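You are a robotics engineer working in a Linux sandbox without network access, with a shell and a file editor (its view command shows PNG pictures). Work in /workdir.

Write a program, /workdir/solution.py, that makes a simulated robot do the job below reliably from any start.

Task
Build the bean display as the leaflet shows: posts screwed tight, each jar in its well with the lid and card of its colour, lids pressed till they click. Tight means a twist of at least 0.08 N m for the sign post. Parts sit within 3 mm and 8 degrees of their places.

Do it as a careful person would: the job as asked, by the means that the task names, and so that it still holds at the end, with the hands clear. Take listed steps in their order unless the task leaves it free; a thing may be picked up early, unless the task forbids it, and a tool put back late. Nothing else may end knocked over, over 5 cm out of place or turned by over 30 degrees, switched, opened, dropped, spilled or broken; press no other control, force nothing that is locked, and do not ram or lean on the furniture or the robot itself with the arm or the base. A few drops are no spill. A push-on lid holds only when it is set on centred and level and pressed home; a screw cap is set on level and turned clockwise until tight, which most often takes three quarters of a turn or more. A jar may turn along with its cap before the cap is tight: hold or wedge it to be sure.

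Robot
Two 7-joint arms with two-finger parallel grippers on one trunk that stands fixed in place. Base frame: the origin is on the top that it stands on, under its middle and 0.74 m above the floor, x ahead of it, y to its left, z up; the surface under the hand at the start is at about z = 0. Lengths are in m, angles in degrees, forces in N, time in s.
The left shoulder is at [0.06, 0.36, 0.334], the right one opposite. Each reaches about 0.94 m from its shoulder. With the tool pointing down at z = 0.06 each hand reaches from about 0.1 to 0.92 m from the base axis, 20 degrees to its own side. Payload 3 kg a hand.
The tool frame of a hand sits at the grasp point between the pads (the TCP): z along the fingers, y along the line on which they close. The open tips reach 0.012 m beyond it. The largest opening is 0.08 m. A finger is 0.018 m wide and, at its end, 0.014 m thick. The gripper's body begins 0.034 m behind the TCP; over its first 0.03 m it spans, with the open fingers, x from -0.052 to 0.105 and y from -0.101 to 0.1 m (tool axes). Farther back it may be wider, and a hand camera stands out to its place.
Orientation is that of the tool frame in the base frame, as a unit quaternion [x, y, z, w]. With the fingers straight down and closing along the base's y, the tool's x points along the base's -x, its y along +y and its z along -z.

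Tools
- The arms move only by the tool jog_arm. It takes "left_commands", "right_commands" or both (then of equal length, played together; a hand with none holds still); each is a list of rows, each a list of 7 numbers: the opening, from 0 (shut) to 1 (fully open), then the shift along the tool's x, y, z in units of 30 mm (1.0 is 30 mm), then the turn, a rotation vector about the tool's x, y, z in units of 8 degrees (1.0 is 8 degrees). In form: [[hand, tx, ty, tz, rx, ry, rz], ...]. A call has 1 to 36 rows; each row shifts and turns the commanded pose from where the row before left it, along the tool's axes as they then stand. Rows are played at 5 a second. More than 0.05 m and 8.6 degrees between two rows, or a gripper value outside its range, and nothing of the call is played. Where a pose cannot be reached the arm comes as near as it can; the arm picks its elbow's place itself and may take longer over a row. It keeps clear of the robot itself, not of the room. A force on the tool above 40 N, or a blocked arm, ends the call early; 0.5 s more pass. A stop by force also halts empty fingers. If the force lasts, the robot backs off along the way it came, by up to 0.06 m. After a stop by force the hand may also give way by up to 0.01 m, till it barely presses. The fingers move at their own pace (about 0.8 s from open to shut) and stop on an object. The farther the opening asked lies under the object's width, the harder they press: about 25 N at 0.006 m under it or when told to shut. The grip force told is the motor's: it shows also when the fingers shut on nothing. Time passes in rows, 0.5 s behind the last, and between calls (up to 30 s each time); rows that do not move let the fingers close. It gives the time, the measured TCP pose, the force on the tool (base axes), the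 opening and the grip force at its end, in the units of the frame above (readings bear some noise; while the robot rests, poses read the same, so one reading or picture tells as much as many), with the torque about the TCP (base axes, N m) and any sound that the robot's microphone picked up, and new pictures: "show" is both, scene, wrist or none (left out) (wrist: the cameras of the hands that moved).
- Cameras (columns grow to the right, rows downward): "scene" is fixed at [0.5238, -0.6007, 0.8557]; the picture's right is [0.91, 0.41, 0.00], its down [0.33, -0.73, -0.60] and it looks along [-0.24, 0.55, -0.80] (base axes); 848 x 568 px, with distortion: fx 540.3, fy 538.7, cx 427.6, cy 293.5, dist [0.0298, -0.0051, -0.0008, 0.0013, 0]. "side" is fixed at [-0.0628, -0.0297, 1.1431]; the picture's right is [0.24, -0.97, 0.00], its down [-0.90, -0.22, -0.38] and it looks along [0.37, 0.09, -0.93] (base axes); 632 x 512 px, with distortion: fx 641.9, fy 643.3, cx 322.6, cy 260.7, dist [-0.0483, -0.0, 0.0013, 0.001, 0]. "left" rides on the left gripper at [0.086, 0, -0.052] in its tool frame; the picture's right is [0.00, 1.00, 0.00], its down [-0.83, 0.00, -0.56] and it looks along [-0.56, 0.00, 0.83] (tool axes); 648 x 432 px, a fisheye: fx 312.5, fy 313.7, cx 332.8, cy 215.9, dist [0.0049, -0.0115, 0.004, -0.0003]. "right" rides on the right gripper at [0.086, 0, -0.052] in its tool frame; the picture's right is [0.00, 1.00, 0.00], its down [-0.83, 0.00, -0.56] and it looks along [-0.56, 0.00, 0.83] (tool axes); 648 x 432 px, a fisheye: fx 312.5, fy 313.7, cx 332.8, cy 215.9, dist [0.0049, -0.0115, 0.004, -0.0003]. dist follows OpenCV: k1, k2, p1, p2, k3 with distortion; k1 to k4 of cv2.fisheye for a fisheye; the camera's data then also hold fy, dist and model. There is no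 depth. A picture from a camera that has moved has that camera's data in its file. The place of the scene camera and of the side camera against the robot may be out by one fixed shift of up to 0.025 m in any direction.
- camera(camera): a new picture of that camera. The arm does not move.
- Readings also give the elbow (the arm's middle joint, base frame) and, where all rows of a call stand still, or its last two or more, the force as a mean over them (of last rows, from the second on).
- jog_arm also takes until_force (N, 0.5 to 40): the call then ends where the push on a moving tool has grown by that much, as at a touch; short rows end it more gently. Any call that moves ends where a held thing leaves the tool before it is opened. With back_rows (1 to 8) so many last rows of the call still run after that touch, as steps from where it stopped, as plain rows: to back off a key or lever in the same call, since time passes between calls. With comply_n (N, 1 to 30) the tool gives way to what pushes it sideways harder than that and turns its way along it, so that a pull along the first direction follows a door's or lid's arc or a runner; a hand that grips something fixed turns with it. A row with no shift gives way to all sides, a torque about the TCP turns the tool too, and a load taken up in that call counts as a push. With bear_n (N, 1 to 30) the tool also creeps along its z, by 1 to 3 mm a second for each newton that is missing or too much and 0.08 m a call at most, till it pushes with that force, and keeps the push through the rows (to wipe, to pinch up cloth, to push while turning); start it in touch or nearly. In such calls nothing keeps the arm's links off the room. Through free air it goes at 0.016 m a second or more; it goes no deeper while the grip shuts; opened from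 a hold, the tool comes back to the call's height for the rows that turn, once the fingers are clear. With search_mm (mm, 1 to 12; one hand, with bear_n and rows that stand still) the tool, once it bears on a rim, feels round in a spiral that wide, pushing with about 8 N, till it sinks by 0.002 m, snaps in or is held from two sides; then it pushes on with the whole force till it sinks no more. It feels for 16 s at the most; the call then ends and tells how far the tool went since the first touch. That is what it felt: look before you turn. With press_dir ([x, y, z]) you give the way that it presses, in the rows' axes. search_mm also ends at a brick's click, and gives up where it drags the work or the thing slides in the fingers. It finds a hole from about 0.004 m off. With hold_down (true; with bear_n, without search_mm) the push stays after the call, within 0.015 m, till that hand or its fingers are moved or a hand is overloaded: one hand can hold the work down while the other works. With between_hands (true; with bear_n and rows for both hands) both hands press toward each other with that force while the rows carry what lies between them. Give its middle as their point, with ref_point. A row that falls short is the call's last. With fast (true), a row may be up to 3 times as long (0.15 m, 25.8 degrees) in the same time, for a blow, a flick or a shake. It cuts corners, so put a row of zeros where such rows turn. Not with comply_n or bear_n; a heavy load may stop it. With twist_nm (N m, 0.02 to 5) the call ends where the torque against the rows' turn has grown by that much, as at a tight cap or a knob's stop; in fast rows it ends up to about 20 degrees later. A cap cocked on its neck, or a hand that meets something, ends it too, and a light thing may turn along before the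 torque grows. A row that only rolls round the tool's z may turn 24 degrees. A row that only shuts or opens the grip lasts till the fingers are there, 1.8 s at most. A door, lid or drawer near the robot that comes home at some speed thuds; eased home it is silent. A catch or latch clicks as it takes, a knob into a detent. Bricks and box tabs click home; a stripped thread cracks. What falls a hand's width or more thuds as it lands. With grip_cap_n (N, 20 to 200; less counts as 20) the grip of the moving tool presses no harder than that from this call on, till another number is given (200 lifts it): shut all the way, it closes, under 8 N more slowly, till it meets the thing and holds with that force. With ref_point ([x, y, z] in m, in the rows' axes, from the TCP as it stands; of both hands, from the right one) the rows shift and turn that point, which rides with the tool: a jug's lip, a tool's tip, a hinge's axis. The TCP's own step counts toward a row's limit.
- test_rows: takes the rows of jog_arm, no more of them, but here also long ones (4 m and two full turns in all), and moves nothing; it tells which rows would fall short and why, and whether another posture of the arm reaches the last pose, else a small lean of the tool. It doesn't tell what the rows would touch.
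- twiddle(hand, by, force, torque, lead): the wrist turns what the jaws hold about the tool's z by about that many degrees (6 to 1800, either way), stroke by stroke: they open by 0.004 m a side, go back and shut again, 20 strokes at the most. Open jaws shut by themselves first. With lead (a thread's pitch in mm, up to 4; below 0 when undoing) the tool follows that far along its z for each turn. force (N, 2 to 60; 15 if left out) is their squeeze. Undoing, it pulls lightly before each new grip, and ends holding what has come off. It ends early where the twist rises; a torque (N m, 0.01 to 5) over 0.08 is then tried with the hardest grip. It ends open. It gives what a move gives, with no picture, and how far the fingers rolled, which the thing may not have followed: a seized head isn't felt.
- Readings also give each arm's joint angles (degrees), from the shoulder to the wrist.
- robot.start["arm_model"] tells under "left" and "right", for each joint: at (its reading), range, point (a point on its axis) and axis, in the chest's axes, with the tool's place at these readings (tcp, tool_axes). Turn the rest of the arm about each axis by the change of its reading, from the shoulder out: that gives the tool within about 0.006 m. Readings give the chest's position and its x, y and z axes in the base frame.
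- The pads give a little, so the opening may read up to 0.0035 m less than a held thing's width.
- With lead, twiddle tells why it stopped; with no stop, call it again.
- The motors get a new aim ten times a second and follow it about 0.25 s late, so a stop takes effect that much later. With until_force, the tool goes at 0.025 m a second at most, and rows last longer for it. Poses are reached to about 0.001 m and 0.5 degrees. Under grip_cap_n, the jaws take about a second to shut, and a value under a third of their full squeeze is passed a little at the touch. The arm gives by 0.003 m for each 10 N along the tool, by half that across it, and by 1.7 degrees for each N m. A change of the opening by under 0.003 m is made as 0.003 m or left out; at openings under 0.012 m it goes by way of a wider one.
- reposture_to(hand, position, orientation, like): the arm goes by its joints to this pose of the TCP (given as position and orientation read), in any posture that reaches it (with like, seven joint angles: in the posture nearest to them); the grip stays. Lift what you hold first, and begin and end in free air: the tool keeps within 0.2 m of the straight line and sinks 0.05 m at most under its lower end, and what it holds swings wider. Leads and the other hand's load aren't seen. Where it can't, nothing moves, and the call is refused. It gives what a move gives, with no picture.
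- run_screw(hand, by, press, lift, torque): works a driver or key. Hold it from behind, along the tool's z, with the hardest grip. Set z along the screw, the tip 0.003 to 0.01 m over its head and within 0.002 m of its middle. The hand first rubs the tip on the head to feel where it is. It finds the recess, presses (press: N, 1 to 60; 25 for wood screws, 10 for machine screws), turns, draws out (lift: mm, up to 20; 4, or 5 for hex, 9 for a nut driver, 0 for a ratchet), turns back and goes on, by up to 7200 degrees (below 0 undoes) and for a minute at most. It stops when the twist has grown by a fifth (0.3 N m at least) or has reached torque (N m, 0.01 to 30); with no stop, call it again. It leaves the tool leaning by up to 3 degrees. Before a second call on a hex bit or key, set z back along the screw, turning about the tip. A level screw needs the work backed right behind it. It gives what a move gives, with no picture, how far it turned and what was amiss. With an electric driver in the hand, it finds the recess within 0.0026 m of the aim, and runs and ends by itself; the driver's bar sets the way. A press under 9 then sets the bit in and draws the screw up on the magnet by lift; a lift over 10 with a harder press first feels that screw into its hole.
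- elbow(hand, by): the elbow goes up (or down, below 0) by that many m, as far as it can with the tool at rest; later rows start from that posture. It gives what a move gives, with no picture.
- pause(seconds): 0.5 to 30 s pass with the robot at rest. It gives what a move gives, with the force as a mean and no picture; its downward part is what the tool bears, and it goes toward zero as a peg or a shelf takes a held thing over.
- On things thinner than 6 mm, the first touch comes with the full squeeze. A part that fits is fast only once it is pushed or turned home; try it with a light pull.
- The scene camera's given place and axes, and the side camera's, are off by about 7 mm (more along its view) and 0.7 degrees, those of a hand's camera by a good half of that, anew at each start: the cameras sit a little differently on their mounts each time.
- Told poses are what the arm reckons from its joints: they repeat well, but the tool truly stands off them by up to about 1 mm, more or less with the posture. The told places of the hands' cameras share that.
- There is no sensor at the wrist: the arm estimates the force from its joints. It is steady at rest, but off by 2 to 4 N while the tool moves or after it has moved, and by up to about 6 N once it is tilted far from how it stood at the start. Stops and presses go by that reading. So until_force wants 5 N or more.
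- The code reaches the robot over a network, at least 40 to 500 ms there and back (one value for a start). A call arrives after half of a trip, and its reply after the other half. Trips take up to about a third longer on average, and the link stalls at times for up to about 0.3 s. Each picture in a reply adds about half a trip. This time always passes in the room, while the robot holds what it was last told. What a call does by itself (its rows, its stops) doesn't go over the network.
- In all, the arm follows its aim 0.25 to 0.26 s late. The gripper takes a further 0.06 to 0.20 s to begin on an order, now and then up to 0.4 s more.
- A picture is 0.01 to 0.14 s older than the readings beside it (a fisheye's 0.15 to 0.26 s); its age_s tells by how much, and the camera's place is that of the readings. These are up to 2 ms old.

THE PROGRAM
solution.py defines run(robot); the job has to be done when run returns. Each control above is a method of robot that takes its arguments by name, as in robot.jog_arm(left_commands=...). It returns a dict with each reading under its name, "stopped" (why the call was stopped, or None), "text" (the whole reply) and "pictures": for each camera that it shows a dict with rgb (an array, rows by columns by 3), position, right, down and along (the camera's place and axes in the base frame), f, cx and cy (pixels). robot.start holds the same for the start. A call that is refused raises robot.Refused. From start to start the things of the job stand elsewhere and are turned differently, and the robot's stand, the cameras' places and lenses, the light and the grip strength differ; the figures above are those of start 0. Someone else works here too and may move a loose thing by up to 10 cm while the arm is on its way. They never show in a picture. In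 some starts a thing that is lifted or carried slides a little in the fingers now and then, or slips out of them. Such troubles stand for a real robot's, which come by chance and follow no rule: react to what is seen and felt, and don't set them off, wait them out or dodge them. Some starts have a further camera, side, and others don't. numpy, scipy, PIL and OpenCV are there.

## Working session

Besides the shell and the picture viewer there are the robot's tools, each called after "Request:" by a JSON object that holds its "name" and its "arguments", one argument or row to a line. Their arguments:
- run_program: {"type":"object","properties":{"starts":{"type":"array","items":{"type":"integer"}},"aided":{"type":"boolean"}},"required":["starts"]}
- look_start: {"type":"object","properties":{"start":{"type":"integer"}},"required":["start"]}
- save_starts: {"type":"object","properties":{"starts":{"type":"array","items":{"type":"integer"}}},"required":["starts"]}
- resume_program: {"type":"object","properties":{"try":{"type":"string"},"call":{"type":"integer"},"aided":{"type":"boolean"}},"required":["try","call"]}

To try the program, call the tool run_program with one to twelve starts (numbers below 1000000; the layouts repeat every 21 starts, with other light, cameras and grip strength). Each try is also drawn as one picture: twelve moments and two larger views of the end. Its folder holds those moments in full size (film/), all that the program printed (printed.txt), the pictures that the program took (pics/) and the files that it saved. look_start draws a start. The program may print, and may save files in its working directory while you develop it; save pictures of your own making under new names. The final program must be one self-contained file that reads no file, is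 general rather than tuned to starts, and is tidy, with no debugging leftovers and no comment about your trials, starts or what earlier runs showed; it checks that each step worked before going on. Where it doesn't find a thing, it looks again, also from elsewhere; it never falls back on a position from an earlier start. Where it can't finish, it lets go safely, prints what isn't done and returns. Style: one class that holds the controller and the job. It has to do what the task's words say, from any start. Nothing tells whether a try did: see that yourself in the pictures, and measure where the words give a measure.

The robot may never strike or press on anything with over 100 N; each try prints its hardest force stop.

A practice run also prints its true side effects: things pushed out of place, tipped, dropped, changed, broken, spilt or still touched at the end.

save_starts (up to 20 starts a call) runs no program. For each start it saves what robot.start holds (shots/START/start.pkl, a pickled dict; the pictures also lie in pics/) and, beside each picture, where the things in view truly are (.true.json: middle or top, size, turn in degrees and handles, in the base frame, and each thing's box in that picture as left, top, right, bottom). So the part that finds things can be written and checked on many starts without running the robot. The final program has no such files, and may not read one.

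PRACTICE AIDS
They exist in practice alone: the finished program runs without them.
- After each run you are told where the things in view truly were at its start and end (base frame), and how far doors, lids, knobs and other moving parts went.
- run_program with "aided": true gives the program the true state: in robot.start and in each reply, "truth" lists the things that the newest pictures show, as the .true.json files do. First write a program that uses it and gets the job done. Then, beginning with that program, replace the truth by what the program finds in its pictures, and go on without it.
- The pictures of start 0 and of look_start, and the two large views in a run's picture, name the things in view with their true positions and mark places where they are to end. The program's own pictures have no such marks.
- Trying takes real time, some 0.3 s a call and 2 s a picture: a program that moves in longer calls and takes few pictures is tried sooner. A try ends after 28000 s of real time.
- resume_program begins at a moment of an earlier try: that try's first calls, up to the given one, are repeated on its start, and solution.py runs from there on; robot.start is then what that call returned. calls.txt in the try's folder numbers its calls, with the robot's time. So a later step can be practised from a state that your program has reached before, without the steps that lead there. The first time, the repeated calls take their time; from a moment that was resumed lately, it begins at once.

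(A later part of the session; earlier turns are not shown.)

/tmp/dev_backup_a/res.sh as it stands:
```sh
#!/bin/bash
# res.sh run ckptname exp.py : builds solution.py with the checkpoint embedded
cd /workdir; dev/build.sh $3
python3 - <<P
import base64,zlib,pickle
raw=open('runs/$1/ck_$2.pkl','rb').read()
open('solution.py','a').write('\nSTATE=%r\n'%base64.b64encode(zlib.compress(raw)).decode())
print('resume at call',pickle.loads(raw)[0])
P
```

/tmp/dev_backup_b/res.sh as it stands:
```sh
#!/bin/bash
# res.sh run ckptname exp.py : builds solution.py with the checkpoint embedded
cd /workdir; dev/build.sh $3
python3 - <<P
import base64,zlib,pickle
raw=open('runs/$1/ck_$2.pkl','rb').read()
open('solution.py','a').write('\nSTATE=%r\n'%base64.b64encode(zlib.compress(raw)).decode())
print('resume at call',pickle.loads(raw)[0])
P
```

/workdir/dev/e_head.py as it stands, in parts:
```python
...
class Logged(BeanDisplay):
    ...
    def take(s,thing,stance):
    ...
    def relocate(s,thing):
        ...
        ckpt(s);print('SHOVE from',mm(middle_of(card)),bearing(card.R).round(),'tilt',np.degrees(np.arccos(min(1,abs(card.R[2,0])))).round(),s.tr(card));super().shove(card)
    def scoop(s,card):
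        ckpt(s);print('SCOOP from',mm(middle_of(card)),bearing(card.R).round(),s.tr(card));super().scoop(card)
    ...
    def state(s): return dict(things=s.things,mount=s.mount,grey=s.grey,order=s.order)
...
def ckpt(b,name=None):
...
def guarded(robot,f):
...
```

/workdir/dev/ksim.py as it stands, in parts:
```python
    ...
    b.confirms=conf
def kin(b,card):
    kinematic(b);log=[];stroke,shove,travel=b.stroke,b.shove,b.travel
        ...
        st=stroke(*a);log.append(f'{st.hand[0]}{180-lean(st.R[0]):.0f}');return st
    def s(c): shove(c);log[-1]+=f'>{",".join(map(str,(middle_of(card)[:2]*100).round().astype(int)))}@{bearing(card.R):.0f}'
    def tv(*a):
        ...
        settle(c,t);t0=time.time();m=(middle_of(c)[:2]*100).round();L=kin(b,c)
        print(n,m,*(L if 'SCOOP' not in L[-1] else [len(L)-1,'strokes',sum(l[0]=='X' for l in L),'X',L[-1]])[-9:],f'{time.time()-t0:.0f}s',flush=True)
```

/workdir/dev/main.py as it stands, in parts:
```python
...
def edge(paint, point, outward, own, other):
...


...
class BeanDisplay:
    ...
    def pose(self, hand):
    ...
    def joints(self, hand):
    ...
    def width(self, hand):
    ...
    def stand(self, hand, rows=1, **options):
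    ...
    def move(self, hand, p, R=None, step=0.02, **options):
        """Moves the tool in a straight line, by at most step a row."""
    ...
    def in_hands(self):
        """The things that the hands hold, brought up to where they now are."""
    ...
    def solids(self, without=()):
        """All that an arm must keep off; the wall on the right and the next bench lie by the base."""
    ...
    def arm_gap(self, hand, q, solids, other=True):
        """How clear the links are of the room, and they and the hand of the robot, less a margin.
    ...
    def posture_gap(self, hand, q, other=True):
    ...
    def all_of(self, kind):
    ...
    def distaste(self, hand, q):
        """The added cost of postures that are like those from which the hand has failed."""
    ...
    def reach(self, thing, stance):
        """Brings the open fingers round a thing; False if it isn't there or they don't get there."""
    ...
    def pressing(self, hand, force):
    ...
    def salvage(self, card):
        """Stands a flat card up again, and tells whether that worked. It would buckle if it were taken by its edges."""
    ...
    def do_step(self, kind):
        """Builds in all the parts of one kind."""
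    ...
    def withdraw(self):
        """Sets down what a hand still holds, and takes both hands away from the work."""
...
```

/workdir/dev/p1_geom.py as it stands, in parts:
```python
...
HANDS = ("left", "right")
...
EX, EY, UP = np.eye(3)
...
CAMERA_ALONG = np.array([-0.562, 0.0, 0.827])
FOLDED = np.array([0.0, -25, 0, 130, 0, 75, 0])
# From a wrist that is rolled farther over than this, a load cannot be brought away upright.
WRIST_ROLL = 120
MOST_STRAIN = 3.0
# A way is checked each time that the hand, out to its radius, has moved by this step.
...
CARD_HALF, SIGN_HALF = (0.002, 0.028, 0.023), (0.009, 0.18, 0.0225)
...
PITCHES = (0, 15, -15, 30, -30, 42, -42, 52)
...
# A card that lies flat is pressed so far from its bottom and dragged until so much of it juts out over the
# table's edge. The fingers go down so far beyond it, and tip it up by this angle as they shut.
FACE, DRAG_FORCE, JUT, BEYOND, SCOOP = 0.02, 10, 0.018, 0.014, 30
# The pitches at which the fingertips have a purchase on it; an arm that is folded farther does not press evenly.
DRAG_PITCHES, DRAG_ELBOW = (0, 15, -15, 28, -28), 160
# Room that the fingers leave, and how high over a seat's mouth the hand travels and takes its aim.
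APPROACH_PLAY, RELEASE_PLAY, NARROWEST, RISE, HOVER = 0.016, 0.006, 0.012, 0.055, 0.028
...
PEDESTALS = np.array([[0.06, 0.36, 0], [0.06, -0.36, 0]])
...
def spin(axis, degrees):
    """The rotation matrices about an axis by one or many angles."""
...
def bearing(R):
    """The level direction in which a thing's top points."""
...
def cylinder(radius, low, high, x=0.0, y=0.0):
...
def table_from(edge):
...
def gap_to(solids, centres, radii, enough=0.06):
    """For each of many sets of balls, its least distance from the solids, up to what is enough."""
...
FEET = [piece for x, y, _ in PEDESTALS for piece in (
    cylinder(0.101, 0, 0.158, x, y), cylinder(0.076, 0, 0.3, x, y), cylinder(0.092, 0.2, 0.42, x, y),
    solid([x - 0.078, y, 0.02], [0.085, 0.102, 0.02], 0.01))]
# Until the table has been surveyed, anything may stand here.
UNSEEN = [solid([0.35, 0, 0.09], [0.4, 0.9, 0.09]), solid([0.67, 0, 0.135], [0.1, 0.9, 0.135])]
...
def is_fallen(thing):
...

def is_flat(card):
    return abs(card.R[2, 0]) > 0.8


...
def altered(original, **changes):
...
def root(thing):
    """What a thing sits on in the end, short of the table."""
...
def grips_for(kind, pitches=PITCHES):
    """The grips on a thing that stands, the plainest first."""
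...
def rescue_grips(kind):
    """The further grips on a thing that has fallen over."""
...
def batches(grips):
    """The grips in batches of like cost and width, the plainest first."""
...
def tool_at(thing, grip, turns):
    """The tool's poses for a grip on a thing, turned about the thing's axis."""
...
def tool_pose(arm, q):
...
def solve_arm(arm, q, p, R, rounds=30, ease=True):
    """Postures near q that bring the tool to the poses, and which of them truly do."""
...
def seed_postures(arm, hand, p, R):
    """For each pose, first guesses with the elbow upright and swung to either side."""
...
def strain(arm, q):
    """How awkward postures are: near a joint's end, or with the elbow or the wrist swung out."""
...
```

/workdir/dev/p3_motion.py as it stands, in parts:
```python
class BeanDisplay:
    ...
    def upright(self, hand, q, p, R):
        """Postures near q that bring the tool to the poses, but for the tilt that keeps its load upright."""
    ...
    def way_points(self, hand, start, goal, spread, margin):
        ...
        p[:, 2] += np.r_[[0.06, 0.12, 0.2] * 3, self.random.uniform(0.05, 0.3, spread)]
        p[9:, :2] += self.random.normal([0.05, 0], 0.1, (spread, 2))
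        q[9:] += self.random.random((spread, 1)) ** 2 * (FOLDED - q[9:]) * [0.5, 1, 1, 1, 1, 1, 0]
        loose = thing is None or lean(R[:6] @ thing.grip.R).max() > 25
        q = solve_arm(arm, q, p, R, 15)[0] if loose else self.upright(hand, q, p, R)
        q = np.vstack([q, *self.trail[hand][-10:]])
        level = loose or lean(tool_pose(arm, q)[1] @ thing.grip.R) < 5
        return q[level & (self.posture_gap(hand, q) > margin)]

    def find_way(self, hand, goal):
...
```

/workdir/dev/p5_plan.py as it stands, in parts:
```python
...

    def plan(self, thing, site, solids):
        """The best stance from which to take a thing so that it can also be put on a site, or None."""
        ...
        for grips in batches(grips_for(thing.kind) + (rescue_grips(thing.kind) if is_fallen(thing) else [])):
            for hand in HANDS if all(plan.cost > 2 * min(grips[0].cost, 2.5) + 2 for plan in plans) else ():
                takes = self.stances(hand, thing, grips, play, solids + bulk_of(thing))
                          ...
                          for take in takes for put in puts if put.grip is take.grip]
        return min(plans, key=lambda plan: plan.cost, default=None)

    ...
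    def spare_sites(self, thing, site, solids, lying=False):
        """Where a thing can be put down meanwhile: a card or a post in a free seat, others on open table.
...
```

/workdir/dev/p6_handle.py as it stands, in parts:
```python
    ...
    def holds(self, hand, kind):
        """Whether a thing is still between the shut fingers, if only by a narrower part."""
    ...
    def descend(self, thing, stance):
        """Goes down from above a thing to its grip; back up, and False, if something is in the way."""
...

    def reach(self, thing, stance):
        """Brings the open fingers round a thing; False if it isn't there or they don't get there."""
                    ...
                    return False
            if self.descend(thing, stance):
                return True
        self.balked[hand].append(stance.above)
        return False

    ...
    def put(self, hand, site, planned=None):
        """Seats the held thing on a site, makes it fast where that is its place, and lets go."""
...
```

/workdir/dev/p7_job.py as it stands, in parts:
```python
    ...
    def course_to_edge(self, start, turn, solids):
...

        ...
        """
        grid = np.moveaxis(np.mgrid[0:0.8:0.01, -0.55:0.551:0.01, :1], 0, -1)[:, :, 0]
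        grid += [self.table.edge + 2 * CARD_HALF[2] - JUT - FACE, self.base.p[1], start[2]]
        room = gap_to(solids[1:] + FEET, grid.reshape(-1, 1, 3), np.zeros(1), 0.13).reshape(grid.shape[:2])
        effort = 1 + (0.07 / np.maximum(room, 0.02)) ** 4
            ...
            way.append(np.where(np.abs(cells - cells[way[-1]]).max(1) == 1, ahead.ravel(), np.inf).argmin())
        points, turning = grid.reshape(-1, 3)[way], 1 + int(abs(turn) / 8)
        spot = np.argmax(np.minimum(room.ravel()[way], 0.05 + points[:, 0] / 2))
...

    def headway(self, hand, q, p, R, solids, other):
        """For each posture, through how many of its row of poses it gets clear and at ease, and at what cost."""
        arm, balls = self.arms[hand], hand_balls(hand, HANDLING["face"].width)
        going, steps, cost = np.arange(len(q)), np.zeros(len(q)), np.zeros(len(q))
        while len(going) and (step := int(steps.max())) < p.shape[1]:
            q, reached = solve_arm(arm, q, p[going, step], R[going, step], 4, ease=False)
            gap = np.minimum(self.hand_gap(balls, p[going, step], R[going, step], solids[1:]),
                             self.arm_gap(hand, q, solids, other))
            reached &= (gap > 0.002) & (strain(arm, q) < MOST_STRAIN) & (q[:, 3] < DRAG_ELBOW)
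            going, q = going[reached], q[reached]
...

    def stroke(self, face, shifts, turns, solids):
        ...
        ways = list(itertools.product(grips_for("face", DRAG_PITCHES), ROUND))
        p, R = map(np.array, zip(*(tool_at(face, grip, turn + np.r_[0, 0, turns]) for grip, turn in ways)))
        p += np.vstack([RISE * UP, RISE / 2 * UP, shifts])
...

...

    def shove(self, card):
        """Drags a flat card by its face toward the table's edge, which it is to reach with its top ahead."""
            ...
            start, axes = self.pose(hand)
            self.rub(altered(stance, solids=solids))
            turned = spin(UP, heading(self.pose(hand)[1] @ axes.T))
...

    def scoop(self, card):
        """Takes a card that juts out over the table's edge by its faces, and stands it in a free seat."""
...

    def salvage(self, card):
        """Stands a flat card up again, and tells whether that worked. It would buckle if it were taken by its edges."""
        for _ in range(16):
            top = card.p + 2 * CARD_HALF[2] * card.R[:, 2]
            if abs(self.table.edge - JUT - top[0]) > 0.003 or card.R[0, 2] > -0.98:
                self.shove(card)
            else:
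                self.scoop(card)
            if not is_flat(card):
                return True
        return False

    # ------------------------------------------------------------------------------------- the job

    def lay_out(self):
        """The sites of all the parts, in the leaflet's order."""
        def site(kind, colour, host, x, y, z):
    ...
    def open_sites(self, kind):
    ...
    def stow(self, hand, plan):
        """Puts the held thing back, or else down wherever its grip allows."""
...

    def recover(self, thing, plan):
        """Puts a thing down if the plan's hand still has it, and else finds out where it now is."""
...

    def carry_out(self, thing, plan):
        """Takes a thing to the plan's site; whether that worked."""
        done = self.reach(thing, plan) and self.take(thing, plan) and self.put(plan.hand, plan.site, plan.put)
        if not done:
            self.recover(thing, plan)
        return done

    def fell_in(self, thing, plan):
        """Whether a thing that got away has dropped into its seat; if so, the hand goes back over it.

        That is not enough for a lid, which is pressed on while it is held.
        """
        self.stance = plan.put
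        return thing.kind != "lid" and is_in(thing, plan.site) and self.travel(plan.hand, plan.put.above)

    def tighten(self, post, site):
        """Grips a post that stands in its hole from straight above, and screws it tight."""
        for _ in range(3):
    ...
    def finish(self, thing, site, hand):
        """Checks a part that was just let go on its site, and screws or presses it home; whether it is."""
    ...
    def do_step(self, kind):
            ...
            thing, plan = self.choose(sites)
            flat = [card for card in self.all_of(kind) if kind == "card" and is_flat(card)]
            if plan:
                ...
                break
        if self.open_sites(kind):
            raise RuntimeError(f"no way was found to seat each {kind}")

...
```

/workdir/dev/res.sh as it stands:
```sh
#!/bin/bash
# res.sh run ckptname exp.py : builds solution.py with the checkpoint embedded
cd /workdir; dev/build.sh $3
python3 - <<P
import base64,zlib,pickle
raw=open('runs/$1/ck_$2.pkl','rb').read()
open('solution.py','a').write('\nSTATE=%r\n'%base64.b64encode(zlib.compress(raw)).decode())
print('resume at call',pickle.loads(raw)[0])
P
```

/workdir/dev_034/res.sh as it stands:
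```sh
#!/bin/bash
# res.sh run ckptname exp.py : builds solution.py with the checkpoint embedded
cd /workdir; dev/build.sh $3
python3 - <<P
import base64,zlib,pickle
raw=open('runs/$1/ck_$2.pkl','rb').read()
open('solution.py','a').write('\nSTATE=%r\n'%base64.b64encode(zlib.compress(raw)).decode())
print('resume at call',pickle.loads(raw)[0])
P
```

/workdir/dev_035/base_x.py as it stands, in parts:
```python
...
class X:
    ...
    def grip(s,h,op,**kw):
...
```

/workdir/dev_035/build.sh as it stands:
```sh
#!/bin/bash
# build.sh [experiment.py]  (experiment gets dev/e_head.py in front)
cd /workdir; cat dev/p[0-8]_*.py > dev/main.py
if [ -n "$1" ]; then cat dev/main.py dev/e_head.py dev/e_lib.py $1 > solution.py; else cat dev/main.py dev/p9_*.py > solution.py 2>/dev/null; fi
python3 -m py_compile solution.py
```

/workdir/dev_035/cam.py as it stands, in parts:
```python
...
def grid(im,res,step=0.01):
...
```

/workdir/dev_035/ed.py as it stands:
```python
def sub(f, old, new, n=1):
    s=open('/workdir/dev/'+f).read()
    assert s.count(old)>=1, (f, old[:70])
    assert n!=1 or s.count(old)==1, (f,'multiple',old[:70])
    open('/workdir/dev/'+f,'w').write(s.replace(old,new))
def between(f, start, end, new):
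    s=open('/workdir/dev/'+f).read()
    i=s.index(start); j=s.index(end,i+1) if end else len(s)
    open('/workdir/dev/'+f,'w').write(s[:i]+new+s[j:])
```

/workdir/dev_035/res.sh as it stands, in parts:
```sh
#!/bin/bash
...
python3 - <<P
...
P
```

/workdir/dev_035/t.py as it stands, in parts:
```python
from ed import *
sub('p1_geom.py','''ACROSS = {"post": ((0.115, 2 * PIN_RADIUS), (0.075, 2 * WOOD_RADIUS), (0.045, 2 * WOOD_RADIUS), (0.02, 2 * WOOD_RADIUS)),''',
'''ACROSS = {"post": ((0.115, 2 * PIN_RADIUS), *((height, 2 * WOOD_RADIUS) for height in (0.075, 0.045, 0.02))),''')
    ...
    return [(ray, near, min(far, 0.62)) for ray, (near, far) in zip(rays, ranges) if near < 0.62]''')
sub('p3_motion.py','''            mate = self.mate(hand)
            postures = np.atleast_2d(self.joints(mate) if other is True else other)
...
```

```bash
cd /workdir && python3 - <<'E'
import sys;sys.path.insert(0,'dev')
from ed import *
sub('p7_job.py','-0.55:0.551:0.01, :1], 0, -1)[:, :, 0]\n        grid +=','-0.55:0.4:0.01, :1], 0, -1)[:, :, 0]\n        grid +=')
sub('p7_job.py','gap_to(solids[1:] + FEET, grid.reshape','gap_to(solids[1:] + FEET + NOOKS, grid.reshape')
sub('p1_geom.py','# Until the table has been surveyed','''# Round the outer side of its foot an arm is too cramped to work, and the other does not reach.
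NOOKS = [cylinder(0.15, 0, 0.158, x, y + 0.05 * np.sign(y)) for x, y, _ in PEDESTALS]
# Until the table has been surveyed''')
between('p7_job.py','        points, turning = grid','    def headway','''        way = way[1:] or way
        points, turning = grid.reshape(-1, 3)[way], int(abs(turn) / 8)
        spot = np.argmax(np.minimum(room.ravel()[way], 0.05 + points[:, 0] / 2))
        points = np.vstack([start, np.repeat(points, 1 + turning * (np.arange(len(way)) == spot), 0)])
        points = points[:-4] if len(points) > 14 else points
        return points - start, turn * np.clip((np.arange(len(points)) - spot) / (turning + 1), 0, 1)

''')
between('p7_job.py','        p, R = map(np.array, zip(*(tool_at(face','    def shove','''        p, R = map(np.array, zip(*(tool_at(face, grip, turn + turns) for grip, turn in ways)))
        p, stances = p + shifts, []
        for hand, arm in self.arms.items():
            for seeds in seed_postures(arm, hand, p[:, 0], R[:, 0]).swapaxes(0, 1):
                below = solve_arm(arm, seeds, p[:, 0], R[:, 0])[0]
                above, reached = solve_arm(arm, below, p[:, 0] + RISE * UP, R[:, 0], 12, ease=False)
                steps, cost = self.headway(hand, below, p, R, solids, False)
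                cost = cost / 8 - steps / (1 + self.distaste(hand, above))
                stances += [Record(hand=hand, grip=ways[i][0], turn=ways[i][1], above=above[i], cost=cost[i],
                                   p=p[i, 1:steps[i]], R=R[i, 1:steps[i]]) for i in np.flatnonzero(
                    reached & (steps > 1) & (self.arm_gap(hand, above, solids, False) > 0.01))]
        if not stances:
            raise RuntimeError("a card lies flat where it cannot be slid away")
        return min(stances, key=lambda stance: stance.cost + stance.grip.cost / 2)

    def rub(self, stance, solids):
        """Presses the fingertips on the card under them and follows a stroke, for as long as that goes well."""
        hand, floor = stance.hand, self.pose(stance.hand)[0][2] - 0.005
        for first in range(0, len(stance.p), 4):
            p, R = stance.p[first:first + 4], stance.R[first:first + 4]
            self.stand(hand, 5, **self.pressing(hand, DRAG_FORCE))
            steps = self.headway(hand, self.joints(hand)[None], p[None], R[None], solids, True)[0][0]
            goal = np.r_[p[steps - 1, :2], self.pose(hand)[0][2]]
            stuck = not steps or goal[2] < floor or self.move(hand, goal, R[steps - 1], 0.005, until_force=12)["stopped"]
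            if stuck:
                self.balked[hand].append(stance.above)
            if stuck or steps < len(p):
                break

''')
sub('p7_job.py','self.rub(altered(stance, solids=solids))','self.rub(stance, solids)')
sub('p7_job.py','''        going, steps, cost = np.arange(len(q)), np.zeros(len(q)), np.zeros(len(q))
        while len(going) and (step := int(steps.max())) < p.shape[1]:''','''        going, steps, cost = np.arange(len(q)), np.zeros(len(q), int), np.zeros(len(q))
        while len(going) and (step := steps.max()) < p.shape[1]:''')
E
dev/build.sh; sed -i "s/log\[-1\]+=f'>/log[-1]+=f'>/; s/sum(l\[0\]=='X' for l in L)/sum(l[0]=='X' for l in L)/" dev/ksim.py
(timeout 500 python3 dev/ksim.py 0 95 96 97 98 99 100 > /tmp/k0 & timeout 500 python3 dev/ksim.py 1 101 102 103 104 105 > /tmp/k1; wait; cat /tmp/k0 /tmp/k1)
```

```text
101 [ 21. -24.] 9 strokes 1 X SCOOP r 80s
102 [ 27. -30.] 7 strokes 0 X SCOOP r 16s
```

```bash
cd /workdir && sed -i 's/^def kin(b,card):/import signal,traceback\ndef kin(b,card):\n    def alarm(*a): raise RuntimeError("slow "+" ".join(f.name for f in traceback.extract_stack()[2:9]))\n    signal.signal(signal.SIGALRM,alarm);signal.alarm(150)/; s/log.append(.FAIL.)/log.append(str(e))/; s/if not r: log.append(.X.)/if not r: log.append("X"+str(a[1].round().astype(int).tolist())+str(b.joints(a[0]).round().astype(int).tolist()))/' dev/ksim.py; (timeout 500 python3 dev/ksim.py 0 95 > /tmp/k0 & timeout 500 python3 dev/ksim.py 1 103 > /tmp/k1; wait; cat /tmp/k0 /tmp/k1)
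```

```text
95 [ 23. -10.] l0>7,-15@180 r0>-3,-15@-180 r15>-3,-15@-180 r15>-3,-15@-180 l28>-8,-15@-180 X[100, 25, 45, 144, -41, 85, -88][0, -35, 0, 95, 0, 85, 0] slow salvage scoop tv travel find_way posture_gap hand_gap 150s
103 [ 28. -18.] 5 strokes 0 X SCOOP r 36s
```

```bash
cd /workdir && python3 - <<'E'
import sys;sys.path.insert(0,'dev')
from ed import *
sub('p1_geom.py','''FOLDED = np.array([0.0, -25, 0, 130, 0, 75, 0])
''','''FOLDED = np.array([0.0, -25, 0, 130, 0, 75, 0])
# Drawn up like this, an arm swings past the mast.
TUCKED = np.array([[turn, -25, 0, 75, 0, 105, -45] for turn in range(-150, 151, 50)])
''')
sub('p3_motion.py','''        q = np.vstack([q, *self.trail[hand][-10:]])
''','''        q = np.vstack([q, *self.trail[hand][-10:], *(TUCKED if p[:6, 0].min() < 0 else ())])
''')
E
dev/build.sh; sed -i 's/signal.alarm(150)/signal.alarm(90)/' dev/ksim.py; (timeout 560 python3 dev/ksim.py 0 95 96 97 98 99 100 > /tmp/k0 & timeout 560 python3 dev/ksim.py 1 101 102 103 104 105 > /tmp/k1; wait; cat /tmp/k0 /tmp/k1)
```

```text
95 [ 23. -10.] l0>7,-15@180 r0>-3,-15@-180 r15>-3,-15@-180 r15>-3,-15@-180 l28>-8,-15@-180 slow salvage scoop tv travel find_way posture_gap hand_gap 90s
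96 [ 25. -40.] 5 strokes 0 X SCOOP r 13s
97 [ 42. -28.] r15>25,-37@-180 l28>23,-30@180 l15>14,-22@180 l15>2,-15@180 r0>2,-15@180 r15>-2,-15@180 l28>-6,-15@-180 r15>-8,-15@180 slow salvage scoop tv travel find_way posture_gap hand_gap 90s
98 [ 36. -44.] 2 strokes 0 X SCOOP r 6s
99 [15. -2.] 6 strokes 0 X SCOOP r 28s
100 [ 29. -40.] 4 strokes 0 X SCOOP r 9s
101 [ 21. -24.] l0>8,-16@180 r15>-4,-15@180 r15>-4,-15@180 r15>-4,-15@180 l28 X[62, 43, 44, 108, -30, 72, 17][-80, -20, 0, 70, 0, 85, 0]>-4,-15@180 l28>-7,-15@-180 r15 slow salvage s shove tv travel find_way posture_gap 90s
102 [ 27. -30.] 7 strokes 0 X SCOOP r 16s
103 [ 16. -15.] l15>2,-15@180 r0>-5,-15@-180 r15>-5,-15@-180 r15>-5,-15@-180 l28>-8,-15@-180 slow salvage scoop tv travel find_way posture_gap hand_gap 90s
104 [ 40. -23.] r15>15,23@33 r15>12,20@33 r0>9,17@80 r0>5,15@-180 l0>-5,15@180 l15>-5,15@180 l15>-5,15@180 r28 slow salvage s shove tv travel find_way posture_gap 90s
105 [ 40. -15.] r15>34,-43@-180 r15>25,-34@-180 l28>2,-15@180 r0>2,-15@180 r15>-3,-15@180 r15>-3,-15@180 l28>-6,-15@-180 r15 slow salvage s shove tv travel find_way posture_gap 90s
```

```bash
cd /workdir && cat > dev/t.py <<'E'
from ksim import *
b=state('044_start104','474');b.table=table_from(-.088);c=one(b,'card','green');S=b.solids([c]);h='right';arm=b.arms[h];b.opening[h]=.07
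print('tucked',(b.posture_gap(h,TUCKED*1.,False)*1000).round())
g=np.array([100,25,45,144,-41,85,-88.]);print(tool_pose(arm,g[None])[0])
for t in TUCKED[-3:]:
    d=np.linspace(g,t,12);print(t[0],(b.posture_gap(h,d,False)*1000).round())
p,R=tool_pose(arm,g[None])
for d in ([0,0,.06],[0,0,.12],[0,0,.2],[-.06,0,.06],[-.06,0,.2],[-.06,0,.35]):
    q,ok=solve_arm(arm,g[None],p+d,R,15);print(d,ok,q.round(),(b.posture_gap(h,q,False)*1000).round())
E
timeout 300 python3 dev/t.py
```

```text
tucked [ 52. -64. -23.  52.  52.  52.  52.]
[[-0.11 -0.15  0.09]]
50 [ 43.  29.  -4. -22. -29. -47.  -2.  52.  52.  52.  52.  52.]
100 [ 43.  47.  37.  26.  22.  31.  -6. -54. -67. -15.  34.  52.]
150 [ 43.  37.  10. -13. -29. -34. -28.  -6.  31.  52.  52.  52.]
[0, 0, 0.06] [ True] [[ 95.  12.  52. 146. -33.  87. -97.]] [52.]
[0, 0, 0.12] [ True] [[  92.   -4.   57.  147.  -24.   90. -110.]] [52.]
[0, 0, 0.2] [ True] [[  93.  -22.   56.  145.  -17.   97. -126.]] [52.]
[-0.06, 0, 0.06] [ True] [[102.  21.  50. 136. -33.  94. -92.]] [6.]
[-0.06, 0, 0.2] [ True] [[  91.   -7.   62.  134.  -20.  104. -115.]] [6.]
[-0.06, 0, 0.35] [ True] [[  91.  -24.   57.  122.  -20.  118. -135.]] [6.]
```

```bash
cd /workdir && cat > dev/t.py <<'E'
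from ksim import *
b=state('044_start104','474');b.table=table_from(-.088);c=one(b,'card','green');S=b.solids([c]);h='right';arm=b.arms[h];b.opening[h]=.07
G=np.array([[100,25,45,144,-41,85,-88.],[92,-4,57,147,-24,90,-110],[64,8,50,164,-22,40,15],[64,8,50,164,-22,40,-165],[81,15,3,163,-116,-12,-10]]);F=np.array([0,-40,0,135,0,85,0.])
def g(a,c): return round(1000*b.posture_gap(h,np.linspace(a,c,14)[1:],False).min())
out=[]
for q2,q4,q6,q1,q3 in itertools.product((-50,-35,-20),(110,130,150),(40,70,100),(70,100,130),(0,30)):
    t=np.array([q1,q2,q3,q4,0,q6,-45.]);f=g(F,t)
    if f>15: r=[g(x,t) for x in G];out.append((sum(min(v,22) for v in r),t.astype(int).tolist(),f,r))
for o in sorted(out)[::-1][:6]: print(o)
E
timeout 500 python3 dev/t.py
```

```text
(-70, [130, -50, 0, 150, 0, 100, -45], 17, [20, 38, -33, -28, -51])
(-88, [130, -50, 0, 110, 0, 40, -45], 33, [11, 31, -27, -36, -58])
(-89, [130, -50, 0, 130, 0, 100, -45], 20, [15, 30, -43, -25, -58])
(-94, [100, -50, 30, 110, 0, 100, -45], 19, [27, 36, -40, -30, -68])
(-106, [130, -50, 0, 110, 0, 100, -45], 51, [10, 32, -40, -30, -68])
(-110, [130, -50, 30, 110, 0, 100, -45], 24, [-9, 7, -23, -23, -62])
```

```bash
cd /workdir && python3 - <<'E'
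import sys;sys.path.insert(0,'dev')
from ed import *
sub('p1_geom.py','[[turn, -25, 0, 75, 0, 105, -45] for turn in range(-150, 151, 50)]','[[turn, -50, 0, 110, 0, 100, -45] for turn in (0, 130)]')
sub('p3_motion.py','''        p[9:, :2] += self.random.normal([0.05, 0], 0.1, (spread, 2))
''','''        p[9:, :2] += self.random.normal([0.05, 0], 0.1, (spread, 2))
        behind = np.flatnonzero(p[:6, 0] < 0)
''')
sub('p3_motion.py','''        q = solve_arm(arm, q, p, R, 15)[0] if loose else self.upright(hand, q, p, R)
        q = np.vstack([q, *self.trail[hand][-10:], *(TUCKED if p[:6, 0].min() < 0 else ())])
''','''        q = solve_arm(arm, q, p, R, 15)[0] if loose else self.upright(hand, q, p, R)
        passing = [solve_arm(arm, q[behind], p[behind] + x * EX, R[behind], 15)[0] for x in (0.08, 0.16, 0.24)
                   ] + [TUCKED] if len(behind) else []
        q = np.vstack([q, *self.trail[hand][-10:], *passing])
''')
sub('p7_job.py','''    def headway(self, hand, q, p, R, solids, other):
        """For each posture, through how many of its row of poses it gets clear and at ease, and at what cost."""''','''    def headway(self, hand, q, p, R, solids, planning):
        """For each posture, through how many of its row of poses it gets clear and at ease, and at what cost."""''')
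sub('p7_job.py','''self.arm_gap(hand, q, solids, other))
            reached &= (gap > 0.002) & (strain(arm, q) < MOST_STRAIN) & (q[:, 3] < DRAG_ELBOW)''','''self.arm_gap(hand, q, solids, not planning))
            reached &= ((gap > 0.001 + 0.002 * planning) & (q[:, 3] < DRAG_ELBOW - 3 * planning)
                        & (strain(arm, q) < MOST_STRAIN - 0.3 * planning))''')
sub('p1_geom.py','-28), 160','-28), 163')
E
dev/build.sh; (timeout 560 python3 dev/ksim.py 0 95 96 97 98 99 100 > /tmp/k0 & timeout 560 python3 dev/ksim.py 1 101 102 103 104 105 > /tmp/k1; wait; cat /tmp/k0 /tmp/k1)
```

```text
95 [ 23. -10.] r28>5,-15@-180 r15>5,-15@-180 r0>5,-15@-180 r15>5,-15@-180 r28>5,-15@-180 r28>5,-15@-180 r15>5,-15@-180 r28>5,-15@-180 NO END 58s
96 [ 25. -40.] 8 strokes 0 X SCOOP r 23s
97 [ 42. -28.] r0>25,-38@180 r0>25,-38@180 r0>25,-38@180 r0>25,-38@180 r0>25,-38@180 r0>25,-38@180 r0>25,-38@180 r0>25,-38@180 NO END 45s
98 [ 36. -44.] 2 strokes 0 X SCOOP r 10s
99 [15. -2.] l28 X[60, 46, 47, 108, -26, 70, 31][82, 37, 7, 113, -127, -26, 69]>-7,-15@-180 l28 X[60, 46, 47, 108, -26, 70, 31][82, 37, 7, 113, -127, -26, 69]>-7,-15@-180 l28 X[60, 46, 47, 108, -26, 70, 31][82, 37, 7, 113, -127, -26, 69]>-7,-15@-180 l28 X[60, 46, 47, 108, -26, 70, 31][82, 37, 7, 113, -127, -26, 69]>-7,-15@-180 NO END 27s
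100 [ 29. -40.] 9 strokes 0 X SCOOP r 23s
101 [ 21. -24.] l28>-2,-15@-180 l28>-6,-15@-180 l28>-7,-15@-180 l28 X[60, 46, 47, 108, -26, 70, 31][82, 37, 7, 113, -127, -26, 69]>-7,-15@-180 l28 X[60, 46, 47, 108, -26, 70, 31][82, 37, 7, 113, -127, -26, 69]>-7,-15@-180 l28 slow salvage s shove tv travel find_way posture_gap 90s
102 [ 27. -30.] 13 strokes 0 X SCOOP r 35s
103 [ 16. -15.] 3 strokes 0 X SCOOP r 15s
104 [ 40. -23.] r0>25,31@33 r15>23,29@33 r0>22,28@33 r0>21,27@33 r15>20,26@33 r0>19,26@33 r15>15,23@33 r0>9,17@80 NO END 57s
105 [ 40. -15.] r15>17,-22@-180 r15>17,-22@-180 r15>17,-22@-180 r15>17,-22@-180 r15>17,-22@-180 r15>17,-22@-180 r15>17,-22@-180 r15>17,-22@-180 NO END 37s
```

```bash
cd /workdir && python3 - <<'E'
import sys;sys.path.insert(0,'dev')
from ed import *
sub('p7_job.py','self.headway(hand, below, p, R, solids, False)','self.headway(hand, below, p, R, solids, planning=True)')
sub('p7_job.py','R[None], solids, True)[0][0]','R[None], solids, planning=False)[0][0]')
sub('p7_job.py','cost = cost / 8 - steps / (1 + self.distaste(hand, above))','cost = cost / 8 - steps * (1 - self.distaste(hand, above) / 4)')
E
dev/build.sh; sed -i 's/\])\[-9:\]/])[-5:]/' dev/ksim.py; (timeout 560 python3 dev/ksim.py 0 95 96 97 98 99 100 > /tmp/k0 & timeout 560 python3 dev/ksim.py 1 101 102 103 104 105 > /tmp/k1; wait; cat /tmp/k0 /tmp/k1)
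```

```text
95 [ 23. -10.] 3 strokes 0 X SCOOP r 37s
96 [ 25. -40.] 5 strokes 0 X SCOOP r 12s
97 [ 42. -28.] 7 strokes 0 X SCOOP r 43s
98 [ 36. -44.] 2 strokes 0 X SCOOP r 9s
99 [15. -2.] 4 strokes 0 X SCOOP r 37s
100 [ 29. -40.] 3 strokes 0 X SCOOP r 7s
101 [ 21. -24.] 4 strokes 0 X SCOOP r 15s
102 [ 27. -30.] 3 strokes 0 X SCOOP r 7s
103 [ 16. -15.] 2 strokes 0 X SCOOP r 20s
104 [ 40. -23.] 13 strokes 0 X SCOOP l 77s
105 [ 40. -15.] 5 strokes 0 X SCOOP r 41s
```

```bash
cd /workdir && cat > dev/e_flat.py <<'E'
def run(robot):
    def f(b):
        card=[c for c in b.all_of('card') if is_flat(c)][0]
        print('SALVAGE',b.salvage(card),b.width('left'),b.width('right'))
        b.do_step('card');b.withdraw()
    guarded(robot,f)
E
dev/res.sh 044_start104 449 dev/e_flat.py
```

```text
resume at call 449
```

Request:
{"name": "resume_program", "arguments": {
  "try": "044_start104",
  "call": 449,
  "aided": true
}}

```text
start 104: the program ran to its end; ended at 1437 s after 129 calls; force stops 0; side effects: show card highland is still touched; picture: runs/047_start104/film.png
truly, at the start (base frame, m): house blend jar middle [0.113, 0.159, 0.031], turned 83.0 degrees; house blend card middle [0.25, -0.345, 0.028], turned -96.0 degrees; highland coffee jar middle [0.306, 0.513, 0.031], turned -30.0 degrees; highland coffee card middle [0.258, -0.265, 0.028], turned -96.0 degrees; filter coffee jar middle [0.183, 0.292, 0.031], turned -20.0 degrees; filter coffee card middle [0.306, -0.35, 0.028], turned -96.0 degrees; valley coffee jar middle [0.263, 0.42, 0.031], turned 37.0 degrees; valley coffee card middle [0.314, -0.271, 0.028], turned -96.0 degrees; brass finial middle [0.405, 0.183, 0.013], turned -33.0 degrees; brass finial middle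 [0.427, -0.077, 0.013], turned -3.0 degrees; header sign middle [0.358, 0.03, 0.023], turned -90.0 degrees; jar lid middle [0.035, -0.202, 0.008], turned 139.0 degrees; jar lid middle [0.433, 0.089, 0.008], turned -132.0 degrees; jar lid middle [0.564, -0.309, 0.008], turned 176.0 degrees; jar lid middle [0.397, -0.234, 0.008], turned 130.0 degrees; sign post middle [0.377, 0.334, 0.09], turned -111.0 degrees
truly, at the end (base frame, m): house blend jar middle [0.259, 0.155, 0.045], turned 99.0 degrees; house blend card middle [0.207, 0.157, 0.037], turned 90.0 degrees; highland coffee jar middle [0.258, 0.071, 0.045], turned -81.0 degrees; highland coffee card middle [-0.072, -0.14, 0.08], turned -89.0 degrees; filter coffee jar middle [0.258, -0.012, 0.045], turned 85.0 degrees; filter coffee card middle [0.306, -0.35, 0.028], turned -96.0 degrees; valley coffee jar middle [0.259, -0.095, 0.045], turned -158.0 degrees; valley coffee card middle [0.314, -0.271, 0.028], turned -96.0 degrees; brass finial middle [0.405, 0.183, 0.013], turned -33.0 degrees; brass finial middle [0.427, -0.077, 0.013], turned -3.0 degrees; header sign middle [0.358, 0.03, 0.023], turned -90.0 degrees; jar lid middle [0.259, 0.155, 0.074], turned 4.0 degrees; jar lid middle [0.258, 0.071, 0.074], turned -117.0 degrees; jar lid middle [0.258, -0.012, 0.074], turned -124.0 degrees; jar lid middle [0.259, -0.095, 0.074], turned 176.0 degrees; sign post middle [0.299, -0.135, 0.1], turned -143.0 degrees
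RuntimeError: a card could be neither seated nor put down
12 pics; 578 calls; cpu 51 clock 1437.0 MB 131
```

```bash
cd /workdir && grep -v "^      #" runs/047_start104/log.txt | cut -c1-150 | sed 's/-- ckpt//;s/(the readings are from after the stop)//' | grep -v "SHORT" | uniq | head -44
```

```text
 449 SHOVE from [ 220.1 -185.4    2. ] -2.0 tilt 0.0 None
  stroke left pitch 0 5 of 48 by [-47.1 -24.8   0. ] turn 0.0 cost -5.0 [  36.   35.   37.  121.  -37.   35. -171.]
  [460] rubbed tcp [ 170.6 -211.    16.2] F [ 4.5 -4.3  9.2] w 0.0155 grip 0.0
 464 SHOVE from [ 173.1 -209.5    2. ] -3.0 tilt 0.0 TRUE[-0.1 -0.5 -0. ]
  stroke left pitch 0 32 of 43 by [-100.1   59.3    0. ] turn -177.0 cost -27.3 [ 43.  36.  36. 118. -35.  36.  28.]
   [488] jog_arm left stopped in row 4 (left hand): FORCE [  80.4 -150.8   16.2] [ 0.8 -1.5 -0.5]
  [488] rubbed tcp [  80.4 -150.8   16.2] F [ 0.8 -1.5 -0.5] w 0.0159 grip 0.2
 492 SHOVE from [  73.2 -149.4    2. ] -175.0 tilt 0.0 TRUE[ 0.8 -0.6 -0. ]
  stroke left pitch 15 8 of 12 by [-76.1  -1.    0. ] turn -5.0 cost -7.2 [  33.   39.   52.  125.  -30.   46. -120.]
  [501] rubbed tcp [   0.3 -150.7   18. ] F [ 4.3 -0.7 10.8] w 0.0159 grip 0.0
 505 SHOVE from [  -3.4 -147.9    2. ] 180.0 tilt 0.0 TRUE[ 0.4 -0.1 -0. ]
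  stroke left pitch 28 7 of 8 by [-69.6  -2.1   0. ] turn 0.0 cost -5.6 [ 77.  27.  14. 124.  24.  47.  41.]
 520 SHOVE from [  -2.6 -148.1    2. ] -180.0 tilt 0.0 TRUE[-0.4  0.1 -0. ]
  stroke right pitch 0 6 of 8 by [-60.4  -2.    0. ] turn -0.0 cost -4.2 [ 144.   12.  -50.  160. -144.  -16. -180.]
   TRAVEL FAILED right () [ 144.   12.  -50.  160. -144.  -16. -180.] from [ 59. -20.   0.  70.   0.  85.   0.] mate [-19. -20.  -1.  70.  -1.  85.   
 525 SHOVE from [  -2.6 -148.1    2. ] -180.0 tilt 0.0 TRUE[-0.4  0.1 -0. ]
  stroke left pitch 28 6 of 8 by [-60.4  -2.    0. ] turn -0.0 cost -4.3 [  63.   35.   19.  118. -133.  -18. -101.]
  [538] rubbed tcp [ -59.6 -150.6   18.7] F [ 5.7 -0.8  7.3] w 0.0159 grip 0.1
 542 SHOVE from [ -63.8 -150.4    2. ] 179.0 tilt 0.0 TRUE[-0.2 -0.6 -0. ]
  stroke right pitch 15 2 of 2 by [-19.2  10.4   0. ] turn 1.0 cost -2.0 [ 112.   15.  -19.  157. -129.  -24.   14.]
  [557] rubbed tcp [ -79.7 -139.6   18. ] F [ 2.4 -0.2  5.6] w 0.0163 grip 0.2
 561 SCOOP from [ -81.9 -139.7    2. ] -179.0 TRUE[-0.1  0.7 -0. ]
   STOW
Traceback (most recent call last):
  File "solution.py", line 2329, in guarded
    try: f(b)
         ~^^^
  File "solution.py", line 2337, in f
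    print('SALVAGE',b.salvage(card),b.width('left'),b.width('right'))
                    ~~~~~~~~~^^^^^^
  File "solution.py", line 1961, in salvage
    self.scoop(card)
    ~~~~~~~~~~^^^^^^
  File "solution.py", line 2308, in scoop
    ckpt(s);print('SCOOP from',mm(middle_of(card)),bearing(card.R).round(),s.tr(card));super().scoop(card)
                                                                                       ~~~~~~~~~~~~~^^^^^^
  File "solution.py", line 1951, in scoop
    return self.recover(card, altered(stance, site=None))
           ~~~~~~~~~~~~^^^^^^^^^^^^^^^^^^^^^^^^^^^^^^^^^^
  File "solution.py", line 2113, in recover
    raise RuntimeError(f"a {thing.kind} could be neither seated nor put down")
RuntimeError: a card could be neither seated nor put down
```

```bash
cd /workdir && python3 - <<'E'
import sys;sys.path.insert(0,'dev')
from ed import *
between('p7_job.py','    def scoop','    # ------------------------------------------------------------------------------------- the job','''    def salvage(self, card):
        """Slides a flat card part way over the table's edge; returns a plan to take it by its faces, or None."""
        for _ in range(20):
            top = card.p + 2 * CARD_HALF[2] * card.R[:, 2]
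            if abs(self.table.edge - JUT - top[0]) < 0.003 and card.R[0, 2] < -0.98:
                break
            self.shove(card)
        else:
            return None
        solids, site = self.solids([card]), next(site for site in self.open_sites("card") if site.colour == card.colour)
        grips = [grip for grip in grips_for("card", PITCHES[:4]) if not is_shallow(card, grip)]
        plans = (self.plan(tipped_up(card), seat, solids, grips, SCOOP_PLAY)
                 for seat in [site, *self.spare_sites(card, site, solids)])
        return next(filter(None, plans), None)

''')
between('p7_job.py','            flat = [card for card in self.all_of(kind)','        if self.open_sites(kind):\n            raise','''            flat = [card for card in self.all_of(kind) if is_flat(card)]
            if flat and not plan:
                thing, plan = flat[0], self.salvage(flat[0])
            if not plan:
                break
            seated = self.carry_out(thing, plan) or self.fell_in(thing, plan)
            if seated and any(plan.site is site for site in sites) and self.finish(thing, plan.site, plan.hand):
                plan.site.thing = thing
''')
between('p7_job.py','    def recover','    def fell_in','''    def carry_out(self, thing, plan):
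        """Takes a thing to the plan's site; where that fails, puts it down or finds out where it now is."""
        hand = plan.hand
        if self.reach(thing, plan) and self.take(thing, plan) and self.put(hand, plan.site, plan.put):
            return True
        if self.held[hand] is not None and self.stow(hand, plan):
            self.balked[hand].append(plan.above)
            return False
        if self.held[hand] is not None:
            if self.holds(hand, thing.kind):
                raise RuntimeError(f"a {thing.kind} could be neither seated nor put down")
            self.in_hands()
            self.held[hand], thing.p = None, thing.p * [1, 1, 0]
        self.relocate(thing)
        return False

''')
sub('p1_geom.py','''def is_flat(card):
    return abs(card.R[2, 0]) > 0.8
''','''def is_flat(thing):
    """Whether a thing is a card that lies on its face."""
    return thing.kind == "card" and abs(thing.R[2, 0]) > 0.8


def tipped_up(card):
    """A card that juts out over the table's edge, as the fingers will hold it, but drawn farther out."""
    return altered(card, p=card.p + BEYOND * card.R[:, 2], R=spin(UP, bearing(card.R)) @ spin(EY, 90 - SCOOP))


def is_shallow(thing, grip):
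    """Whether a grip has a card by no more than its rim."""
    return thing.kind == "card" and -grip.p @ grip.R[:, 2] > 2 * CARD_HALF[2]
''')
sub('p1_geom.py','''table's edge. The fingers go down so far beyond it, and tip it up by this angle as they shut.
FACE, DRAG_FORCE, JUT, BEYOND, SCOOP = 0.02, 10, 0.018, 0.014, 30''','''table's edge. The fingers go down so far beyond it, so wide open, and tip it up by this angle as they shut.
FACE, DRAG_FORCE, JUT, BEYOND, SCOOP_PLAY, SCOOP = 0.02, 10, 0.018, 0.014, 0.066, 30''')
between('p5_plan.py','    def plan(self','            for hand in HANDS if','''    def plan(self, thing, site, solids, choice=None, play=None):
        """The best stance from which to take a thing so that it can also be put on a site, or None."""
        play, plans = play or APPROACH_PLAY / (1 + (root(thing) is self.base)), []
        for grips in batches(choice or grips_for(thing.kind) + (rescue_grips(thing.kind) if is_fallen(thing) else [])):
''')
sub('p5_plan.py','''        return min(plans, key=lambda plan: plan.cost, default=None)''','''        return min(plans, key=lambda plan: plan.cost + 2 * is_shallow(thing, plan.grip), default=None)''')
sub('p6_handle.py','''            if self.descend(thing, stance):
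                return True
''','''            if self.scoop(thing, stance) if stance.play == SCOOP_PLAY else self.descend(thing, stance):
                return True
''')
sub('p6_handle.py','''    def reach(self''','''    def scoop(self, card, stance):
        """Brings the fingers over and under a card that juts out; False if something is in the way."""
        arrived = self.descend(tipped_up(card), stance)
        if arrived:
            self.move(stance.hand, self.aim[stance.hand][0] - BEYOND * card.R[:, 2], step=0.004, until_force=9)
        return arrived

    def reach(self''')
sub('p7_job.py','''            goal = np.r_[p[steps - 1, :2], self.pose(hand)[0][2]]
            stuck = not steps or goal[2] < floor or self.move(hand, goal, R[steps - 1], 0.005, until_force=12)["stopped"]
''','''            end = np.r_[p[steps - 1, :2], self.pose(hand)[0][2]]
            stuck = not steps or end[2] < floor or self.move(hand, end, R[steps - 1], 0.005, until_force=12)["stopped"]
''')
for f in ('e_head.py','e_lib.py'):
    if 'def scoop(s,card)' in open('dev/'+f).read():
        sub(f,'def scoop(s,card)','def scoop(s,card,st)');sub(f,"ckpt(s);print('SCOOP","print('SCOOP");sub(f,'super().scoop(card)','return super().scoop(card,st)')
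E
cat > dev/e_flat.py <<'E'
def run(robot):
    def f(b):
        b.do_step('card');b.withdraw()
    guarded(robot,f)
E
dev/build.sh; cat > dev/t.py <<'E'
from fake import *
import re
for n in sys.argv[1:]:
    run=f'044_start{n}';o=[]
    for ck,col,h in re.findall(r'ckpt (\d+) == (\w+) card.*grip \[.* (\d+)\.\]',open(f'/workdir/runs/{run}/log.txt').read()):
        if h!='49': continue
        b=state(run,ck);b.table=table_from(-.088);c=one(b,'card',col);site=[s for s in b.sites if s.kind=='card' and s.colour==col][0]
        P=[b.plan(c,site,b.solids([c]),[g for g in grips_for('card') if is_shallow(c,g)==k]) for k in (1,0)]
        o.append('/'.join(f'{p.cost:.1f}' if p else '-' for p in P)+(f'(p{pitch_of(P[1].grip)})' if P[1] else ''))
    print(n,*o,flush=True)
E
(timeout 560 python3 dev/t.py 95 96 97 98 99 100 > /tmp/k0 & timeout 560 python3 dev/t.py 101 102 103 104 105 > /tmp/k1; wait; cat /tmp/k0 /tmp/k1); dev/res.sh 044_start104 474 dev/e_flat.py
```

```text
95
96 13.1/- 8.2/9.0(p15) 5.0/5.4(p0)
97 6.5/6.7(p0) 5.4/5.8(p15) 4.6/5.0(p15)
98 10.8/- 8.9/9.4(p0) 6.9/7.1(p30)
99 4.9/5.2(p15) 5.0/5.1(p15)
100 10.0/10.6(p-30) 5.4/5.8(p0)
101 7.5/7.7(p30) 5.3/5.7(p0) 5.0/5.5(p0)
102 5.4/5.8(p0) 9.5/- 5.2/5.6(p0)
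103
104 7.4/7.5(p30) 5.4/5.9(p0)
105
resume at call 474
```

Request:
{"name": "resume_program", "arguments": {
  "try": "044_start104",
  "call": 474,
  "aided": true
}}

```text
start 104: the program ran to its end; ended at 1735 s after 241 calls; force stops 0; side effects: none; picture: runs/048_start104/film.png
truly, at the start (base frame, m): house blend jar middle [0.113, 0.159, 0.031], turned 83.0 degrees; house blend card middle [0.25, -0.345, 0.028], turned -96.0 degrees; highland coffee jar middle [0.306, 0.513, 0.031], turned -30.0 degrees; highland coffee card middle [0.258, -0.265, 0.028], turned -96.0 degrees; filter coffee jar middle [0.183, 0.292, 0.031], turned -20.0 degrees; filter coffee card middle [0.306, -0.35, 0.028], turned -96.0 degrees; valley coffee jar middle [0.263, 0.42, 0.031], turned 37.0 degrees; valley coffee card middle [0.314, -0.271, 0.028], turned -96.0 degrees; brass finial middle [0.405, 0.183, 0.013], turned -33.0 degrees; brass finial middle [0.427, -0.077, 0.013], turned -3.0 degrees; header sign middle [0.358, 0.03, 0.023], turned -90.0 degrees; jar lid middle [0.035, -0.202, 0.008], turned 139.0 degrees; jar lid middle [0.433, 0.089, 0.008], turned -132.0 degrees; jar lid middle [0.564, -0.309, 0.008], turned 176.0 degrees; jar lid middle [0.397, -0.234, 0.008], turned 130.0 degrees; sign post middle [0.377, 0.334, 0.09], turned -111.0 degrees
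truly, at the end (base frame, m): house blend jar middle [0.259, 0.155, 0.045], turned 99.0 degrees; house blend card middle [0.207, 0.157, 0.037], turned 90.0 degrees; highland coffee jar middle [0.258, 0.071, 0.045], turned -81.0 degrees; highland coffee card middle [0.208, 0.073, 0.037], turned 90.0 degrees; filter coffee jar middle [0.258, -0.012, 0.045], turned 85.0 degrees; filter coffee card middle [0.208, -0.012, 0.037], turned 90.0 degrees; valley coffee jar middle [0.259, -0.095, 0.045], turned -158.0 degrees; valley coffee card middle [0.207, -0.096, 0.037], turned 90.0 degrees; brass finial middle [0.405, 0.183, 0.013], turned -33.0 degrees; brass finial middle [0.427, -0.077, 0.013], turned -3.0 degrees; header sign middle [0.358, 0.03, 0.023], turned -90.0 degrees; jar lid middle [0.259, 0.155, 0.074], turned 4.0 degrees; jar lid middle [0.258, 0.071, 0.074], turned -117.0 degrees; jar lid middle [0.258, -0.012, 0.074], turned -124.0 degrees; jar lid middle [0.259, -0.095, 0.074], turned 176.0 degrees; sign post middle [0.299, -0.135, 0.1], turned -143.0 degrees
32 pics; 715 calls; cpu 95 clock 1735.0 MB 146
```

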